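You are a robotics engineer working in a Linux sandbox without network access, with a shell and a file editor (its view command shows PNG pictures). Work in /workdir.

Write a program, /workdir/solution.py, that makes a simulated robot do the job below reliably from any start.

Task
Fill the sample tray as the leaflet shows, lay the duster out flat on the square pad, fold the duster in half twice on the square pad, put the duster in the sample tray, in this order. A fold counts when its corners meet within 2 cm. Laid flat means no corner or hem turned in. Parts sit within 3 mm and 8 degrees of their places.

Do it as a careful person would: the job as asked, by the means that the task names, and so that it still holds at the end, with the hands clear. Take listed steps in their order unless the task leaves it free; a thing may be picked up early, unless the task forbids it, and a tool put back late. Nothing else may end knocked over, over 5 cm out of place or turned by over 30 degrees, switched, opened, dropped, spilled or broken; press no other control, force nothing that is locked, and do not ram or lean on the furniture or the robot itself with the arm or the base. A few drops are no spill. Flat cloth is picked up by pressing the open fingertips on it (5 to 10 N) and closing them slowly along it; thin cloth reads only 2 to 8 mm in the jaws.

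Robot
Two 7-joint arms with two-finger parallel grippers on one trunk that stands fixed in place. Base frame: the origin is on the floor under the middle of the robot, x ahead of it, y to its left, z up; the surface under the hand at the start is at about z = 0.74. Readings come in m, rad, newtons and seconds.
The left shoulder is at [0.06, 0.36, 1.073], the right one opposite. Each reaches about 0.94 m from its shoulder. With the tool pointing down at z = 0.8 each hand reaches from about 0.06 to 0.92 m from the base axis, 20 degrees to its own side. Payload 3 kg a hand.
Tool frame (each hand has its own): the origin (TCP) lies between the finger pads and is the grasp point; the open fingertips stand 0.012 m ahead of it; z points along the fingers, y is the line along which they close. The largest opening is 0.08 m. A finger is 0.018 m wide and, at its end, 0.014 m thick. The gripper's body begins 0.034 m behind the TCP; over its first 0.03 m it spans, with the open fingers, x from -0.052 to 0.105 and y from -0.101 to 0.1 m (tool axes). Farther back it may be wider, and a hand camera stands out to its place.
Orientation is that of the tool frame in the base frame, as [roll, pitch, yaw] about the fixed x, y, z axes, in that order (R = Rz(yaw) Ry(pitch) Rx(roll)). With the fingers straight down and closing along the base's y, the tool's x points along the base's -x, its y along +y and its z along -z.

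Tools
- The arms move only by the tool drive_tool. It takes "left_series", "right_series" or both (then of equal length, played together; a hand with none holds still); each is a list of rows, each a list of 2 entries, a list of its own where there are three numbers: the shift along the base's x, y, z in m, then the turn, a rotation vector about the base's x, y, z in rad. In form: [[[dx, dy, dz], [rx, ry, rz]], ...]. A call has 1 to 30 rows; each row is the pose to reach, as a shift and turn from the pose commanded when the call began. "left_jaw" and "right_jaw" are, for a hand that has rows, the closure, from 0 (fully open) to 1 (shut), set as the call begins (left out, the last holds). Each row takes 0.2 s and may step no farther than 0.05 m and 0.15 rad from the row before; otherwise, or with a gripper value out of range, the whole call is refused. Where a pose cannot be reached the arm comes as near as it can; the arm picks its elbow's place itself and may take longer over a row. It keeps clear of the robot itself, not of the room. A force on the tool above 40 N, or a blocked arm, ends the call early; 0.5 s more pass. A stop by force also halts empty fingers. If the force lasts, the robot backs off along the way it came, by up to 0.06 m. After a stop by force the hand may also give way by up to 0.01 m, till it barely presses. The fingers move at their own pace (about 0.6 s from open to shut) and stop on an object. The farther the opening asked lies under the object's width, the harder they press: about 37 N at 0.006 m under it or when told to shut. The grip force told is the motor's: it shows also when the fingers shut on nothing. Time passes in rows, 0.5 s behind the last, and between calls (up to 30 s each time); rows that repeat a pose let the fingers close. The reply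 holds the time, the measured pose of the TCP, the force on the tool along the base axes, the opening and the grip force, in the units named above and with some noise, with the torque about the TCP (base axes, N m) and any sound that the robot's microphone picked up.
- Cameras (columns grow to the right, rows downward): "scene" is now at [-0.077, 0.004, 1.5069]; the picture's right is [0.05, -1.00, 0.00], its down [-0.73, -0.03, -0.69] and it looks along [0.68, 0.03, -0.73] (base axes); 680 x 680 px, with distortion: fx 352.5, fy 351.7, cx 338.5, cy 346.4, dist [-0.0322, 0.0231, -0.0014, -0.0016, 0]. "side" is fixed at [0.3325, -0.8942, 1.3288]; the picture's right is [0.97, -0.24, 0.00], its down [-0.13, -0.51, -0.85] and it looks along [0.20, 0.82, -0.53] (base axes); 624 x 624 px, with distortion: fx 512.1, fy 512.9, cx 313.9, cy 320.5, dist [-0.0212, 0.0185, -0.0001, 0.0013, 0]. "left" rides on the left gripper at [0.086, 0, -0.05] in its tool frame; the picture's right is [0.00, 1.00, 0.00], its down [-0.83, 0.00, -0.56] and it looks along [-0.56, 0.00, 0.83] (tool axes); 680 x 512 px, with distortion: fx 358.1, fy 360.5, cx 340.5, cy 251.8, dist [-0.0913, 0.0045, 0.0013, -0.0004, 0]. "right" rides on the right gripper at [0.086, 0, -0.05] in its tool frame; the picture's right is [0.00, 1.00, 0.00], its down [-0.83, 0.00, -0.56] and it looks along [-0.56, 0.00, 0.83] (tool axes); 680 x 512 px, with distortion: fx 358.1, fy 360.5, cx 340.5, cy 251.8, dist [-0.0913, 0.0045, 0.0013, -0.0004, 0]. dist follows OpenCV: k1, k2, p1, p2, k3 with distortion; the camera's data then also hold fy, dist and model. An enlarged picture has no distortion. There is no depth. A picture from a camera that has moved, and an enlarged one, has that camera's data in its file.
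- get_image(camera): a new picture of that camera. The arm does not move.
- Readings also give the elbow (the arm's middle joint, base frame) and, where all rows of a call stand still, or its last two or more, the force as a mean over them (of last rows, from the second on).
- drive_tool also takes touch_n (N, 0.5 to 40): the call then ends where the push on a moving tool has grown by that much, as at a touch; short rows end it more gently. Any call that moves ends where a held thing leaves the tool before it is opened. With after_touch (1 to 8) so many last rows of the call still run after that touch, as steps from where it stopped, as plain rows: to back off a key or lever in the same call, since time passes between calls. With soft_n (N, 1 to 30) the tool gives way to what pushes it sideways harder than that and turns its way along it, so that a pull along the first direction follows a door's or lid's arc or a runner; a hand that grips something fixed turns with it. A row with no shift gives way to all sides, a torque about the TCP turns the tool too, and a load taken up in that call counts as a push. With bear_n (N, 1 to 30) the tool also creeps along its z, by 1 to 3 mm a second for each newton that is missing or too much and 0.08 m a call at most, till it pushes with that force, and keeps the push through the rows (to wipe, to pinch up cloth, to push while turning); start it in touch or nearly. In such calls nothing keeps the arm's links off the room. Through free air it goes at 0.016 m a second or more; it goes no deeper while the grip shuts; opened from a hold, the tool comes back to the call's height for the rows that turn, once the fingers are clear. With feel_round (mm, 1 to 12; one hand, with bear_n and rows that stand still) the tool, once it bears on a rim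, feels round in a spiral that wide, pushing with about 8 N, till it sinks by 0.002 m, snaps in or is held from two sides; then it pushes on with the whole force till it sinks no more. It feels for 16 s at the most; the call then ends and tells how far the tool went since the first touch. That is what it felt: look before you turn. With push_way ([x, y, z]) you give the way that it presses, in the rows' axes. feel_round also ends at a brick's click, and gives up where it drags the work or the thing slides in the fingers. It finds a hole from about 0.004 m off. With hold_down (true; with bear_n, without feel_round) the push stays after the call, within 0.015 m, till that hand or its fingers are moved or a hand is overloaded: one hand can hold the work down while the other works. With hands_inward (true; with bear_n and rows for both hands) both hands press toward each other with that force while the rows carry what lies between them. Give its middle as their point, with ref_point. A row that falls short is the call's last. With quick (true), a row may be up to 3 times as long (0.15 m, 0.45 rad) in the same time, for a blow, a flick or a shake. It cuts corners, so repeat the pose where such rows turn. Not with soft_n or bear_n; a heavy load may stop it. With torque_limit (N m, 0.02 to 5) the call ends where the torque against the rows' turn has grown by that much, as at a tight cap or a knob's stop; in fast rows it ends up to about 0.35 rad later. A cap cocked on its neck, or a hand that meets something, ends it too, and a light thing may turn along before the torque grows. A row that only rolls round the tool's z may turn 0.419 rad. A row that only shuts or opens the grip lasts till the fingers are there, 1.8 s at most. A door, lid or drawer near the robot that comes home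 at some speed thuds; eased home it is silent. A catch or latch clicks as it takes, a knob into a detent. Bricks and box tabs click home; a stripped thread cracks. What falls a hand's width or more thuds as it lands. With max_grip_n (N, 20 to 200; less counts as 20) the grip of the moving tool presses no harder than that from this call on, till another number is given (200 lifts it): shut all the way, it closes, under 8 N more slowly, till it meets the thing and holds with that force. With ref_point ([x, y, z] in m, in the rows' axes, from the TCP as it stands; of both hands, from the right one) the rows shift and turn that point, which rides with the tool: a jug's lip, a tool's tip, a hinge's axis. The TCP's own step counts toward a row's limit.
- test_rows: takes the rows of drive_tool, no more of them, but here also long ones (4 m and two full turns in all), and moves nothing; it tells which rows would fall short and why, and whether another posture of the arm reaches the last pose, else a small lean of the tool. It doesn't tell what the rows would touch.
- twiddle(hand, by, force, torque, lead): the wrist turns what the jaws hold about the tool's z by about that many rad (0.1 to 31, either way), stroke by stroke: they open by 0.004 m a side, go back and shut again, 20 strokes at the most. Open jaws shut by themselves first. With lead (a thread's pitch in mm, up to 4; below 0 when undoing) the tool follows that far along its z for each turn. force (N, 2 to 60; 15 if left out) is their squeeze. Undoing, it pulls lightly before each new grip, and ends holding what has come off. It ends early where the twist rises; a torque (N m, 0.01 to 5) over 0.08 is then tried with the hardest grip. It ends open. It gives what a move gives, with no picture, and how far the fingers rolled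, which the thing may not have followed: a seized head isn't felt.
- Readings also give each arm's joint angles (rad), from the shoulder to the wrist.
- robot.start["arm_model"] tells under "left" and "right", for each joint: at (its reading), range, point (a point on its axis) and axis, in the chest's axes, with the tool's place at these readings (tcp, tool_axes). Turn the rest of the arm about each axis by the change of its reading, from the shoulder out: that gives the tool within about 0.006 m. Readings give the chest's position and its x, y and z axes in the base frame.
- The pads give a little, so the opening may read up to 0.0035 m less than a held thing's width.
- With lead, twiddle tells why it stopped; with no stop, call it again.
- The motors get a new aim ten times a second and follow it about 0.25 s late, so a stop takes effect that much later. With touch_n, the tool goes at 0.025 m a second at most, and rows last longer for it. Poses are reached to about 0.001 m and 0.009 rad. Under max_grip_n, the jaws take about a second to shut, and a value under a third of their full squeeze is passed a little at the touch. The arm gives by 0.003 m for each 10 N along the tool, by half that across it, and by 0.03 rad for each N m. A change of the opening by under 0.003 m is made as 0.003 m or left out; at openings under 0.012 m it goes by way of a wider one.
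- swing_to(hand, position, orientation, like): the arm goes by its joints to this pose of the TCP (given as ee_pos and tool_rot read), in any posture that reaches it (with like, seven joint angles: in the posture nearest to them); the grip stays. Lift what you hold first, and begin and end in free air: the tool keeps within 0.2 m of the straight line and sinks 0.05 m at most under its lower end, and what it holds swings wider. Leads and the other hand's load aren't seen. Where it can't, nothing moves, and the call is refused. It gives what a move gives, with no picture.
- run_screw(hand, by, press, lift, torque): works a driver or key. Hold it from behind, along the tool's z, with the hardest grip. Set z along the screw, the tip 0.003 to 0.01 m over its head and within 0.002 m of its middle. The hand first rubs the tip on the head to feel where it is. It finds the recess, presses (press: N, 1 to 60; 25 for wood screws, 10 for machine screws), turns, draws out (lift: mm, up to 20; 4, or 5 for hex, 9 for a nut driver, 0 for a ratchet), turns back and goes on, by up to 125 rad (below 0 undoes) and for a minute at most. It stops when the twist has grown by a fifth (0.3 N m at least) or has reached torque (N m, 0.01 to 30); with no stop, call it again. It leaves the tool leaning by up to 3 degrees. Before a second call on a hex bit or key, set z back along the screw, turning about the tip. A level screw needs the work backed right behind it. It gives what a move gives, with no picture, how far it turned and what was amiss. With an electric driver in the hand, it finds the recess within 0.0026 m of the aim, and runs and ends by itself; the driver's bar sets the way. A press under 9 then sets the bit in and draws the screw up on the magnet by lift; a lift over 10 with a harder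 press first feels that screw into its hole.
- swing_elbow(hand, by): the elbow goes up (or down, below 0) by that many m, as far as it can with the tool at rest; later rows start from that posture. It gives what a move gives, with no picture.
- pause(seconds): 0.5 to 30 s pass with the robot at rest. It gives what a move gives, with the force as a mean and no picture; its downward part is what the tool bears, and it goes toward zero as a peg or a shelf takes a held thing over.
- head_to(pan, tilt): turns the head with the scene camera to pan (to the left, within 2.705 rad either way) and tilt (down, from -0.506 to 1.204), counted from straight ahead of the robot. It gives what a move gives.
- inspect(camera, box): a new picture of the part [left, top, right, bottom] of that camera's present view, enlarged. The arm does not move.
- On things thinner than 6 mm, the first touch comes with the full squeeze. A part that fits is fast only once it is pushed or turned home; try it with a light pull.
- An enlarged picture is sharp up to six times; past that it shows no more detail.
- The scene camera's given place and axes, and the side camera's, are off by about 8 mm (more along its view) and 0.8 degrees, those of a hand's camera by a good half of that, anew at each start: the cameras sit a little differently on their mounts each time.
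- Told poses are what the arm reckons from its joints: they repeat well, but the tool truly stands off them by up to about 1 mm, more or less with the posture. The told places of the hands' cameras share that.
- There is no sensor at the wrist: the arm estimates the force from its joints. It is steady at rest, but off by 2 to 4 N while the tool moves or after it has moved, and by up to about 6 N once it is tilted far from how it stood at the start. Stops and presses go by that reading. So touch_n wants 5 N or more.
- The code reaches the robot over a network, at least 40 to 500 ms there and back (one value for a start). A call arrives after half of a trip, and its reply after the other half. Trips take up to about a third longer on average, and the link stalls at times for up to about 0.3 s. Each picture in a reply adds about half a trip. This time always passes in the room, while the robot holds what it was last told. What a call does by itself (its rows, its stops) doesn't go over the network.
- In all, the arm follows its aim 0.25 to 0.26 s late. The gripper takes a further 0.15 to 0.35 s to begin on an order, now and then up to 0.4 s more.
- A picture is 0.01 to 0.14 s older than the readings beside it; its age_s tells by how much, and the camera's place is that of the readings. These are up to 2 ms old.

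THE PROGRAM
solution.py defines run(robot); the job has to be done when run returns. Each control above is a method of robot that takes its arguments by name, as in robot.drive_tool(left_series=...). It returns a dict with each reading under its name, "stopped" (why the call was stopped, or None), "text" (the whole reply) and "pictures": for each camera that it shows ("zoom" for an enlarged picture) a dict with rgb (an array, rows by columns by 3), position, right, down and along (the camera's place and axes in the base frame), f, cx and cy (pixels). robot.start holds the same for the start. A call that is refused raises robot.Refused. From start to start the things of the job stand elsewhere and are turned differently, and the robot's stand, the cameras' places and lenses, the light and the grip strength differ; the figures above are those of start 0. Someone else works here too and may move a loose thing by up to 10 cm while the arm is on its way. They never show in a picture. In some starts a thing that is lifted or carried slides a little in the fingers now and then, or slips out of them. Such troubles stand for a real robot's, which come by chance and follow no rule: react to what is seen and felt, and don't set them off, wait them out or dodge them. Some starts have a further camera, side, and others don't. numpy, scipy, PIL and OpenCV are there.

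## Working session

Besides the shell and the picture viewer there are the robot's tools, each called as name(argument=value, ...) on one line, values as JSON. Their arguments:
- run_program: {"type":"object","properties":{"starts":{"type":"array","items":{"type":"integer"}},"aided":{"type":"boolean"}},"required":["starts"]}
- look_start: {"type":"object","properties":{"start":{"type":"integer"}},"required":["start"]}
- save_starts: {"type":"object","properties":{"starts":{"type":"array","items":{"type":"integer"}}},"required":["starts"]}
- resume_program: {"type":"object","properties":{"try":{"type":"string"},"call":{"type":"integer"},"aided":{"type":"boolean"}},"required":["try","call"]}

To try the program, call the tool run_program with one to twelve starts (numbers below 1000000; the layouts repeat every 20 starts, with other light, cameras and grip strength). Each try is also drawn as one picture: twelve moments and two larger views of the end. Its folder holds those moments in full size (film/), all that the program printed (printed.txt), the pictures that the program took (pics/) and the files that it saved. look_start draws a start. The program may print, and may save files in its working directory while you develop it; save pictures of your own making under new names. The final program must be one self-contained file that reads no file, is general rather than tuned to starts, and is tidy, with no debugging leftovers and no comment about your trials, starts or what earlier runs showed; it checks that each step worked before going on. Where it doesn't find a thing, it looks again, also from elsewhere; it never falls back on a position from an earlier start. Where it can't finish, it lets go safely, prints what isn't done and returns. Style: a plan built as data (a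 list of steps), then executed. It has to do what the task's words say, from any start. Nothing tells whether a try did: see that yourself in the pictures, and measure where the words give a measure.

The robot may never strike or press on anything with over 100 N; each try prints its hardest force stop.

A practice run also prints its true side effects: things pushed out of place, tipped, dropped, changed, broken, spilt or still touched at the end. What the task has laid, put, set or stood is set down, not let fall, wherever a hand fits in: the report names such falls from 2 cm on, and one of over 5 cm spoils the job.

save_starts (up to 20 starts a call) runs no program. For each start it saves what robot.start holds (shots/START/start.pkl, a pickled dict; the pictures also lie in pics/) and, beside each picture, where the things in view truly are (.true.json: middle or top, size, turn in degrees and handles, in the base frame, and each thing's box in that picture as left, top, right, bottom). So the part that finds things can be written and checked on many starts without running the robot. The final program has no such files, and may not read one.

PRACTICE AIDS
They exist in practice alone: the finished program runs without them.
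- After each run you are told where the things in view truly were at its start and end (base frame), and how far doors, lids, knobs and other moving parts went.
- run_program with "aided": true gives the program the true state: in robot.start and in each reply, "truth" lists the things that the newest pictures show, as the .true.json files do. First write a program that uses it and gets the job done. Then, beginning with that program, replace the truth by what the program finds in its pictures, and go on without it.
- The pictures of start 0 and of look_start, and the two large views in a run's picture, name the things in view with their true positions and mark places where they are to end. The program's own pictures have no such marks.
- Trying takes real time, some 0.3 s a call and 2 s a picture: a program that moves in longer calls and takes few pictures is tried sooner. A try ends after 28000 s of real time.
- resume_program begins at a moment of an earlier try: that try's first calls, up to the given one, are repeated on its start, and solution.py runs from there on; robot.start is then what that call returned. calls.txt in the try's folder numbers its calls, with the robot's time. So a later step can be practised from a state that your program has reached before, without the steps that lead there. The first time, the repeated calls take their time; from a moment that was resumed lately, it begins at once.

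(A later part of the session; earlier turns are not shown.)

run_program(starts=[0,1,3,5,7,9,10,11], aided=true)

```text
start 0: the program ran to its end; ended at 902 s after 456 calls; force stops 0; side effects: none; picture: runs/037_start0/film.png
truly, at the start (base frame, m): gold sample reflector middle [0.425, -0.36, 0.754], turned -36.0 degrees; white sample reflector middle [0.524, -0.363, 0.754], turned -171.0 degrees; silver sample reflector middle [0.629, -0.297, 0.754], turned -92.0 degrees; brown sample reflector middle [0.779, -0.44, 0.754], turned -75.0 degrees; black sample reflector middle [0.79, -0.361, 0.754], turned -107.0 degrees; blue sample lens middle [0.816, -0.209, 0.751], turned 6.0 degrees; pink sample lens middle [0.667, -0.404, 0.751], turned 147.0 degrees; red sample lens middle [0.707, -0.334, 0.751], turned 170.0 degrees; purple sample lens middle [0.43, -0.474, 0.751], turned 30.0 degrees; yellow sample lens middle [0.508, -0.426, 0.751], turned 78.0 degrees; green sample lens middle [0.795, -0.297, 0.751], turned 84.0 degrees; duster middle [0.693, 0.518, 0.754], its own corners [[0.639, 0.593, 0.741], [0.629, 0.509, 0.741], [0.766, 0.445, 0.742], [0.812, 0.573, 0.741]], 36% lying open; square pad top [0.6, 0.225, 0.742], turned -90.0 degrees; sample tray top [0.667, -0.11, 0.745], turned -90.0 degrees; sample tray middle [0.6, -0.11, 0.754], turned -90.0 degrees
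truly, at the end (base frame, m): gold sample reflector middle [0.425, -0.36, 0.754], turned -36.0 degrees; white sample reflector middle [0.524, -0.363, 0.754], turned -171.0 degrees; silver sample reflector middle [0.629, -0.297, 0.754], turned -92.0 degrees; brown sample reflector middle [0.779, -0.44, 0.754], turned -75.0 degrees; black sample reflector middle [0.79, -0.361, 0.754], turned -107.0 degrees; blue sample lens middle [0.816, -0.209, 0.751], turned 6.0 degrees; pink sample lens middle [0.667, -0.404, 0.751], turned 147.0 degrees; red sample lens middle [0.707, -0.334, 0.751], turned 170.0 degrees; purple sample lens middle [0.43, -0.474, 0.751], turned 30.0 degrees; yellow sample lens middle [0.508, -0.426, 0.751], turned 78.0 degrees; green sample lens middle [0.795, -0.297, 0.751], turned 84.0 degrees; duster middle [0.665, -0.114, 0.75], its own corners [[0.721, -0.045, 0.746], [0.717, -0.043, 0.747], [0.721, -0.045, 0.75], [0.739, -0.07, 0.75]], 27% lying open; square pad top [0.6, 0.225, 0.742], turned -90.0 degrees; sample tray top [0.667, -0.11, 0.745], turned -90.0 degrees

start 1: the program ran to its end; ended at 924 s after 413 calls; force stops 6, the hardest at 40 N; side effects: none; picture: runs/037_start1/film.png
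truly, at the start (base frame, m): gold sample reflector middle [0.341, -0.322, 0.754], turned -174.0 degrees; white sample reflector middle [0.451, -0.336, 0.754], turned 88.0 degrees; silver sample reflector middle [0.64, -0.442, 0.754], turned 44.0 degrees; brown sample reflector middle [0.504, -0.482, 0.754], turned 103.0 degrees; black sample reflector middle [0.69, -0.352, 0.754], turned 105.0 degrees; blue sample lens middle [0.579, -0.445, 0.751], turned -49.0 degrees; pink sample lens middle [0.525, -0.355, 0.751], turned 136.0 degrees; red sample lens middle [0.4, -0.471, 0.751], turned 146.0 degrees; purple sample lens middle [0.599, -0.296, 0.751], turned -114.0 degrees; yellow sample lens middle [0.534, -0.3, 0.751], turned -91.0 degrees; green sample lens middle [0.709, -0.179, 0.751], turned -37.0 degrees; duster middle [0.49, 0.509, 0.754], its own corners [[0.47, 0.59, 0.741], [0.414, 0.528, 0.741], [0.545, 0.42, 0.743], [0.608, 0.482, 0.741]], 36% lying open; square pad top [0.5, 0.225, 0.742], turned -90.0 degrees; sample tray top [0.567, -0.11, 0.745], turned -90.0 degrees; sample tray middle [0.5, -0.11, 0.754], turned -90.0 degrees; sample tray leaflet middle [0.85, -0.162, 0.873], turned -90.0 degrees
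truly, at the end (base frame, m): gold sample reflector middle [0.341, -0.322, 0.754], turned -174.0 degrees; white sample reflector middle [0.451, -0.336, 0.754], turned 88.0 degrees; silver sample reflector middle [0.64, -0.442, 0.754], turned 44.0 degrees; brown sample reflector middle [0.504, -0.482, 0.754], turned 103.0 degrees; black sample reflector middle [0.69, -0.352, 0.754], turned 105.0 degrees; blue sample lens middle [0.579, -0.445, 0.751], turned -49.0 degrees; pink sample lens middle [0.525, -0.355, 0.751], turned 136.0 degrees; red sample lens middle [0.4, -0.471, 0.751], turned 146.0 degrees; purple sample lens middle [0.599, -0.296, 0.751], turned -114.0 degrees; yellow sample lens middle [0.534, -0.3, 0.751], turned -91.0 degrees; green sample lens middle [0.709, -0.179, 0.751], turned -37.0 degrees; duster middle [0.564, -0.122, 0.753], its own corners [[0.491, -0.07, 0.755], [0.5, -0.069, 0.752], [0.518, -0.04, 0.746], [0.51, -0.06, 0.75]], 26% lying open; square pad top [0.5, 0.225, 0.742], turned -90.0 degrees; sample tray top [0.567, -0.11, 0.745], turned -90.0 degrees; folded blue t-shirt middle [0.548, 0.873, 0.769], turned -89.0 degrees; folded blue t-shirt middle [0.555, 0.876, 0.749], turned -91.0 degrees

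start 3: the program ran to its end; ended at 161 s after 70 calls; force stops 0; side effects: none; picture: runs/037_start3/film.png
truly, at the start (base frame, m): gold sample reflector middle [0.486, -0.447, 0.754], turned -140.0 degrees; white sample reflector middle [0.514, -0.619, 0.754], turned 155.0 degrees; silver sample reflector middle [0.61, -0.456, 0.754], turned 102.0 degrees; brown sample reflector middle [0.707, -0.509, 0.754], turned -25.0 degrees; black sample reflector middle [0.908, -0.576, 0.754], turned -153.0 degrees; blue sample lens middle [0.523, -0.508, 0.751], turned -23.0 degrees; pink sample lens middle [0.554, -0.45, 0.751], turned -90.0 degrees; red sample lens middle [0.431, -0.515, 0.751], turned -137.0 degrees; purple sample lens middle [0.615, -0.526, 0.751], turned -101.0 degrees; yellow sample lens middle [0.789, -0.503, 0.751], turned 169.0 degrees; green sample lens middle [0.634, -0.589, 0.751], turned 126.0 degrees; duster middle [0.604, 0.394, 0.754], its own corners [[0.561, 0.469, 0.741], [0.535, 0.389, 0.741], [0.667, 0.304, 0.741], [0.645, 0.385, 0.759]], 34% lying open; square pad top [0.6, 0.075, 0.742], turned -90.0 degrees; sample tray top [0.667, -0.26, 0.745], turned -90.0 degrees; sample tray middle [0.6, -0.26, 0.754], turned -90.0 degrees
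truly, at the end (base frame, m): gold sample reflector middle [0.486, -0.447, 0.754], turned -140.0 degrees; white sample reflector middle [0.514, -0.619, 0.754], turned 155.0 degrees; silver sample reflector middle [0.61, -0.456, 0.754], turned 102.0 degrees; brown sample reflector middle [0.707, -0.509, 0.754], turned -25.0 degrees; black sample reflector middle [0.908, -0.576, 0.754], turned -153.0 degrees; blue sample lens middle [0.523, -0.508, 0.751], turned -23.0 degrees; pink sample lens middle [0.554, -0.45, 0.751], turned -90.0 degrees; red sample lens middle [0.431, -0.515, 0.751], turned -137.0 degrees; purple sample lens middle [0.615, -0.526, 0.751], turned -101.0 degrees; yellow sample lens middle [0.789, -0.503, 0.751], turned 169.0 degrees; green sample lens middle [0.634, -0.589, 0.751], turned 126.0 degrees; duster middle [0.769, -0.11, 0.766], its own corners [[0.76, -0.087, 0.749], [0.738, -0.178, 0.748], [0.814, -0.178, 0.744], [0.796, -0.084, 0.741]], 23% lying open; square pad top [0.6, 0.075, 0.742], turned -90.0 degrees; sample tray top [0.667, -0.26, 0.745], turned -90.0 degrees; strap box middle [0.4, 0.805, 0.751], turned -95.0 degrees; folded blue t-shirt middle [0.648, 0.723, 0.769], turned -89.0 degrees

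start 5: the program ran to its end; ended at 430 s after 231 calls; force stops 1, the hardest at 40 N; side effects: none; picture: runs/037_start5/film.png
truly, at the start (base frame, m): gold sample reflector middle [0.662, -0.368, 0.754], turned -24.0 degrees; white sample reflector middle [0.564, -0.459, 0.754], turned 171.0 degrees; silver sample reflector middle [0.474, -0.375, 0.754], turned 46.0 degrees; brown sample reflector middle [0.493, -0.476, 0.754], turned -20.0 degrees; black sample reflector middle [0.553, -0.37, 0.754], turned -75.0 degrees; blue sample lens middle [0.528, -0.556, 0.751], turned 13.0 degrees; pink sample lens middle [0.312, -0.359, 0.751], turned 172.0 degrees; red sample lens middle [0.409, -0.381, 0.751], turned -80.0 degrees; purple sample lens middle [0.414, -0.431, 0.751], turned 4.0 degrees; yellow sample lens middle [0.585, -0.535, 0.751], turned -35.0 degrees; green sample lens middle [0.732, -0.387, 0.751], turned -2.0 degrees; duster middle [0.439, 0.455, 0.754], its own corners [[0.385, 0.526, 0.741], [0.363, 0.448, 0.741], [0.515, 0.386, 0.741], [0.49, 0.529, 0.741]], 39% lying open; square pad top [0.45, 0.175, 0.742], turned -90.0 degrees; sample tray top [0.517, -0.16, 0.745], turned -90.0 degrees; sample tray middle [0.45, -0.16, 0.754], turned -90.0 degrees; sample tray leaflet middle [0.78, -0.094, 0.873], turned -102.0 degrees
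truly, at the end (base frame, m): gold sample reflector middle [0.662, -0.368, 0.754], turned -24.0 degrees; white sample reflector middle [0.564, -0.459, 0.754], turned 171.0 degrees; silver sample reflector middle [0.474, -0.375, 0.754], turned 46.0 degrees; brown sample reflector middle [0.493, -0.476, 0.754], turned -20.0 degrees; black sample reflector middle [0.553, -0.37, 0.754], turned -75.0 degrees; blue sample lens middle [0.528, -0.556, 0.751], turned 13.0 degrees; pink sample lens middle [0.312, -0.359, 0.751], turned 172.0 degrees; red sample lens middle [0.409, -0.381, 0.751], turned -80.0 degrees; purple sample lens middle [0.414, -0.431, 0.751], turned 4.0 degrees; yellow sample lens middle [0.585, -0.535, 0.751], turned -35.0 degrees; green sample lens middle [0.732, -0.387, 0.751], turned -2.0 degrees; duster middle [0.522, -0.169, 0.75], its own corners [[0.491, -0.086, 0.75], [0.47, -0.1, 0.75], [0.468, -0.088, 0.748], [0.467, -0.108, 0.751]], 26% lying open; square pad top [0.45, 0.175, 0.742], turned -90.0 degrees; sample tray top [0.517, -0.16, 0.745], turned -90.0 degrees; folded blue t-shirt middle [0.498, 0.823, 0.769], turned -89.0 degrees; folded blue t-shirt middle [0.505, 0.826, 0.749], turned -91.0 degrees

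start 7: the program ran to its end; ended at 574 s after 284 calls; force stops 0; side effects: none; picture: runs/037_start7/film.png
truly, at the start (base frame, m): gold sample reflector middle [0.659, -0.483, 0.754], turned -38.0 degrees; white sample reflector middle [0.581, -0.412, 0.754], turned -178.0 degrees; silver sample reflector middle [0.67, -0.411, 0.754], turned 2.0 degrees; brown sample reflector middle [0.752, -0.504, 0.754], turned -116.0 degrees; black sample reflector middle [0.772, -0.576, 0.754], turned 33.0 degrees; blue sample lens middle [0.861, -0.372, 0.751], turned -32.0 degrees; pink sample lens middle [0.536, -0.612, 0.751], turned 116.0 degrees; red sample lens middle [0.488, -0.448, 0.751], turned 12.0 degrees; purple sample lens middle [0.726, -0.4, 0.751], turned 127.0 degrees; yellow sample lens middle [0.526, -0.539, 0.751], turned 51.0 degrees; green sample lens middle [0.822, -0.47, 0.751], turned -4.0 degrees; duster middle [0.685, 0.425, 0.755], its own corners [[0.637, 0.495, 0.741], [0.615, 0.421, 0.741], [0.773, 0.329, 0.741], [0.798, 0.502, 0.742]], 45% lying open; square pad top [0.65, 0.125, 0.742], turned -90.0 degrees; sample tray top [0.717, -0.21, 0.745], turned -90.0 degrees; sample tray middle [0.65, -0.21, 0.754], turned -90.0 degrees
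truly, at the end (base frame, m): gold sample reflector middle [0.659, -0.483, 0.754], turned -38.0 degrees; white sample reflector middle [0.581, -0.412, 0.754], turned -178.0 degrees; silver sample reflector middle [0.67, -0.411, 0.754], turned 2.0 degrees; brown sample reflector middle [0.752, -0.504, 0.754], turned -116.0 degrees; black sample reflector middle [0.772, -0.576, 0.754], turned 33.0 degrees; blue sample lens middle [0.861, -0.372, 0.751], turned -32.0 degrees; pink sample lens middle [0.536, -0.612, 0.751], turned 116.0 degrees; red sample lens middle [0.488, -0.448, 0.751], turned 12.0 degrees; purple sample lens middle [0.726, -0.4, 0.751], turned 127.0 degrees; yellow sample lens middle [0.526, -0.539, 0.751], turned 51.0 degrees; green sample lens middle [0.822, -0.47, 0.751], turned -4.0 degrees; duster middle [0.715, -0.214, 0.75], its own corners [[0.772, -0.143, 0.754], [0.772, -0.145, 0.748], [0.775, -0.147, 0.747], [0.781, -0.165, 0.759]], 26% lying open; square pad top [0.65, 0.125, 0.742], turned -90.0 degrees; sample tray top [0.717, -0.21, 0.745], turned -90.0 degrees; strap box middle [0.45, 0.855, 0.751], turned -95.0 degrees; folded blue t-shirt middle [0.698, 0.773, 0.769], turned -89.0 degrees

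start 9: the program ran to its end; ended at 286 s after 137 calls; force stops 0; side effects: none; picture: runs/037_start9/film.png
truly, at the start (base frame, m): gold sample reflector middle [0.403, -0.516, 0.754], turned 93.0 degrees; white sample reflector middle [0.588, -0.691, 0.754], turned 176.0 degrees; silver sample reflector middle [0.64, -0.62, 0.754], turned -170.0 degrees; brown sample reflector middle [0.352, -0.6, 0.754], turned -20.0 degrees; black sample reflector middle [0.592, -0.52, 0.754], turned -40.0 degrees; blue sample lens middle [0.444, -0.597, 0.751], turned -105.0 degrees; pink sample lens middle [0.464, -0.529, 0.751], turned -118.0 degrees; red sample lens middle [0.425, -0.712, 0.751], turned 39.0 degrees; purple sample lens middle [0.662, -0.501, 0.751], turned 139.0 degrees; yellow sample lens middle [0.525, -0.718, 0.751], turned -156.0 degrees; green sample lens middle [0.677, -0.557, 0.751], turned 18.0 degrees; duster middle [0.541, 0.327, 0.756], its own corners [[0.516, 0.395, 0.741], [0.475, 0.328, 0.742], [0.597, 0.248, 0.741], [0.651, 0.41, 0.745]], 37% lying open; square pad top [0.5, 0.025, 0.742], turned -90.0 degrees; sample tray top [0.567, -0.31, 0.745], turned -90.0 degrees; sample tray middle [0.5, -0.31, 0.754], turned -90.0 degrees; sample tray leaflet middle [0.854, -0.266, 0.873], turned -96.0 degrees
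truly, at the end (base frame, m): gold sample reflector middle [0.403, -0.516, 0.754], turned 93.0 degrees; white sample reflector middle [0.588, -0.691, 0.754], turned 176.0 degrees; silver sample reflector middle [0.64, -0.62, 0.754], turned -170.0 degrees; brown sample reflector middle [0.352, -0.6, 0.754], turned -20.0 degrees; black sample reflector middle [0.592, -0.52, 0.754], turned -40.0 degrees; blue sample lens middle [0.444, -0.597, 0.751], turned -105.0 degrees; pink sample lens middle [0.464, -0.529, 0.751], turned -118.0 degrees; red sample lens middle [0.425, -0.712, 0.751], turned 39.0 degrees; purple sample lens middle [0.662, -0.501, 0.751], turned 139.0 degrees; yellow sample lens middle [0.525, -0.718, 0.751], turned -156.0 degrees; green sample lens middle [0.677, -0.557, 0.751], turned 18.0 degrees; duster middle [0.562, -0.315, 0.75], its own corners [[0.506, -0.227, 0.746], [0.487, -0.257, 0.748], [0.502, -0.274, 0.762], [0.508, -0.252, 0.753]], 29% lying open; square pad top [0.5, 0.025, 0.742], turned -90.0 degrees; sample tray top [0.567, -0.31, 0.745], turned -90.0 degrees; folded blue t-shirt middle [0.548, 0.673, 0.769], turned -89.0 degrees; strap box middle [0.3, 0.755, 0.751], turned -95.0 degrees

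start 10: the program ran to its end; ended at 337 s after 166 calls; force stops 1, the hardest at 40 N; side effects: none; picture: runs/037_start10/film.png
truly, at the start (base frame, m): gold sample reflector middle [0.471, -0.571, 0.754], turned 68.0 degrees; white sample reflector middle [0.452, -0.386, 0.754], turned -6.0 degrees; silver sample reflector middle [0.486, -0.483, 0.754], turned -15.0 degrees; brown sample reflector middle [0.573, -0.569, 0.754], turned -80.0 degrees; black sample reflector middle [0.526, -0.41, 0.754], turned 75.0 degrees; blue sample lens middle [0.393, -0.5, 0.751], turned -168.0 degrees; pink sample lens middle [0.712, -0.486, 0.751], turned -154.0 degrees; red sample lens middle [0.284, -0.575, 0.751], turned 152.0 degrees; purple sample lens middle [0.621, -0.484, 0.751], turned -177.0 degrees; yellow sample lens middle [0.309, -0.458, 0.751], turned -21.0 degrees; green sample lens middle [0.378, -0.438, 0.751], turned 17.0 degrees; duster middle [0.503, 0.403, 0.757], its own corners [[0.461, 0.494, 0.741], [0.445, 0.395, 0.741], [0.584, 0.317, 0.741], [0.595, 0.478, 0.741]], 35% lying open; square pad top [0.45, 0.125, 0.742], turned -90.0 degrees; sample tray top [0.517, -0.21, 0.745], turned -90.0 degrees; sample tray middle [0.45, -0.21, 0.754], turned -90.0 degrees; sample tray leaflet middle [0.782, -0.198, 0.873], turned -101.0 degrees
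truly, at the end (base frame, m): gold sample reflector middle [0.471, -0.571, 0.754], turned 68.0 degrees; white sample reflector middle [0.452, -0.386, 0.754], turned -6.0 degrees; silver sample reflector middle [0.486, -0.483, 0.754], turned -15.0 degrees; brown sample reflector middle [0.573, -0.569, 0.754], turned -80.0 degrees; black sample reflector middle [0.526, -0.41, 0.754], turned 75.0 degrees; blue sample lens middle [0.393, -0.5, 0.751], turned -168.0 degrees; pink sample lens middle [0.712, -0.486, 0.751], turned -154.0 degrees; red sample lens middle [0.284, -0.575, 0.751], turned 152.0 degrees; purple sample lens middle [0.621, -0.484, 0.751], turned -177.0 degrees; yellow sample lens middle [0.309, -0.458, 0.751], turned -21.0 degrees; green sample lens middle [0.378, -0.438, 0.751], turned 17.0 degrees; duster middle [0.521, -0.23, 0.75], its own corners [[0.476, -0.156, 0.752], [0.473, -0.157, 0.751], [0.468, -0.146, 0.746], [0.474, -0.17, 0.764]], 27% lying open; square pad top [0.45, 0.125, 0.742], turned -90.0 degrees; sample tray top [0.517, -0.21, 0.745], turned -90.0 degrees; folded blue t-shirt middle [0.498, 0.773, 0.769], turned -89.0 degrees; folded blue t-shirt middle [0.505, 0.776, 0.749], turned -91.0 degrees

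start 11: the program ran to its end; ended at 763 s after 318 calls; force stops 0; side effects: none; picture: runs/037_start11/film.png
truly, at the start (base frame, m): gold sample reflector middle [0.49, -0.545, 0.754], turned 99.0 degrees; white sample reflector middle [0.678, -0.72, 0.754], turned 157.0 degrees; silver sample reflector middle [0.561, -0.74, 0.754], turned 34.0 degrees; brown sample reflector middle [0.769, -0.7, 0.754], turned -94.0 degrees; black sample reflector middle [0.641, -0.634, 0.754], turned -49.0 degrees; blue sample lens middle [0.528, -0.605, 0.751], turned 145.0 degrees; pink sample lens middle [0.433, -0.588, 0.751], turned 96.0 degrees; red sample lens middle [0.449, -0.643, 0.751], turned 15.0 degrees; purple sample lens middle [0.622, -0.568, 0.751], turned 154.0 degrees; yellow sample lens middle [0.7, -0.64, 0.751], turned -108.0 degrees; green sample lens middle [0.455, -0.699, 0.751], turned -101.0 degrees; duster middle [0.574, 0.249, 0.753], its own corners [[0.523, 0.324, 0.741], [0.504, 0.244, 0.741], [0.651, 0.176, 0.741], [0.681, 0.311, 0.741]], 39% lying open; square pad top [0.6, -0.025, 0.742], turned -90.0 degrees; sample tray top [0.667, -0.36, 0.745], turned -90.0 degrees; sample tray middle [0.6, -0.36, 0.754], turned -90.0 degrees
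truly, at the end (base frame, m): gold sample reflector middle [0.49, -0.545, 0.754], turned 99.0 degrees; white sample reflector middle [0.678, -0.72, 0.754], turned 157.0 degrees; silver sample reflector middle [0.561, -0.74, 0.754], turned 34.0 degrees; brown sample reflector middle [0.769, -0.7, 0.754], turned -94.0 degrees; black sample reflector middle [0.641, -0.634, 0.754], turned -49.0 degrees; blue sample lens middle [0.528, -0.605, 0.751], turned 145.0 degrees; pink sample lens middle [0.433, -0.588, 0.751], turned 96.0 degrees; red sample lens middle [0.449, -0.643, 0.751], turned 15.0 degrees; purple sample lens middle [0.622, -0.568, 0.751], turned 154.0 degrees; yellow sample lens middle [0.7, -0.64, 0.751], turned -108.0 degrees; green sample lens middle [0.455, -0.699, 0.751], turned -101.0 degrees; duster middle [0.669, -0.367, 0.75], its own corners [[0.732, -0.301, 0.755], [0.724, -0.299, 0.754], [0.724, -0.312, 0.762], [0.731, -0.299, 0.746]], 25% lying open; square pad top [0.6, -0.025, 0.742], turned -90.0 degrees; sample tray top [0.667, -0.36, 0.745], turned -90.0 degrees; strap box middle [0.4, 0.705, 0.751], turned -95.0 degrees; red tub middle [0.4, 0.792, 0.758], turned -90.0 degrees
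```

```bash
cd /workdir; ls src dev; wc -l src/*.py; cat dev/l.sh; cat dev/e10.py
```

```text
dev:
cal0.pkl
cal11.pkl
cal13.pkl
cal18.pkl
cal3.pkl
cal5.pkl
cal7.pkl
cal9.pkl
calL0.pkl
calL11.pkl
calL13.pkl
calL18.pkl
calL3.pkl
calL5.pkl
calL7.pkl
calL9.pkl
calR0.pkl
calR11.pkl
calR13.pkl
calR18.pkl
calR3.pkl
calR5.pkl
calR7.pkl
calR9.pkl
ctx.py
devlib.py
e1.py
e10.py
e2.py
e3.py
e4.py
e5.py
e6.py
e7.py
e8.py
e9.py
ends.py
g_old.py
geo1.py
geo2.py
h_old.py
l.sh
last.sh
ld.py
lib0.py
lib1.py
looks.py
mk.sh
mont.py
pics.py
rs.sh
seq.py
show.sh
summ.py
t1.py
t2.py
t3.py
t4.py
t5.py
t6.py
t7.py
x.py
xlib.py
zoomc.py

src:
a_base.py
b_see.py
c_things.py
d_survey.py
e_parts.py
f_shape.py
g_cloth.py
h_fold.py
  291 src/a_base.py
   69 src/b_see.py
  182 src/c_things.py
   90 src/d_survey.py
  281 src/e_parts.py
  141 src/f_shape.py
  344 src/g_cloth.py
   87 src/h_fold.py
 1485 total
#!/bin/bash
# l.sh [regex] [dir]: compact log
d=${2:-$(ls -d /workdir/runs/* | tail -1)}; grep -E "TRUE|SHAPE|STEP|DO |real|Error|Trouble|TROUBLE|stopped|NOTE$1" $d/log.txt | sed -E "s/'(left|right)_jaw'/j/g; s/drive_tool //; s/^ +//; s/\[\[.*//; s/\(the readings.*//" | cut -c1-${W:-220}
@dev
def run(robot):
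    job=Job(robot); b=job.body
    find_furniture(job); measure_tray(job); measure_leaflet(job); measure_pad(job)
    print('frames',job.tray,job.pad,job.leaflet,b.camera_error)
    for step in (lay_flat,fold_once,fold_twice,stow):
        print('STEP',step.__name__,robot.n)
        try: step(job)
        except Trouble as t:
            print('TROUBLE',step.__name__,t); lay_aside(job)
            if step is lay_flat or not measures(job.duster,STRIP if step is fold_once else PACKET,0.03): break
    park(job,*HANDS)
```

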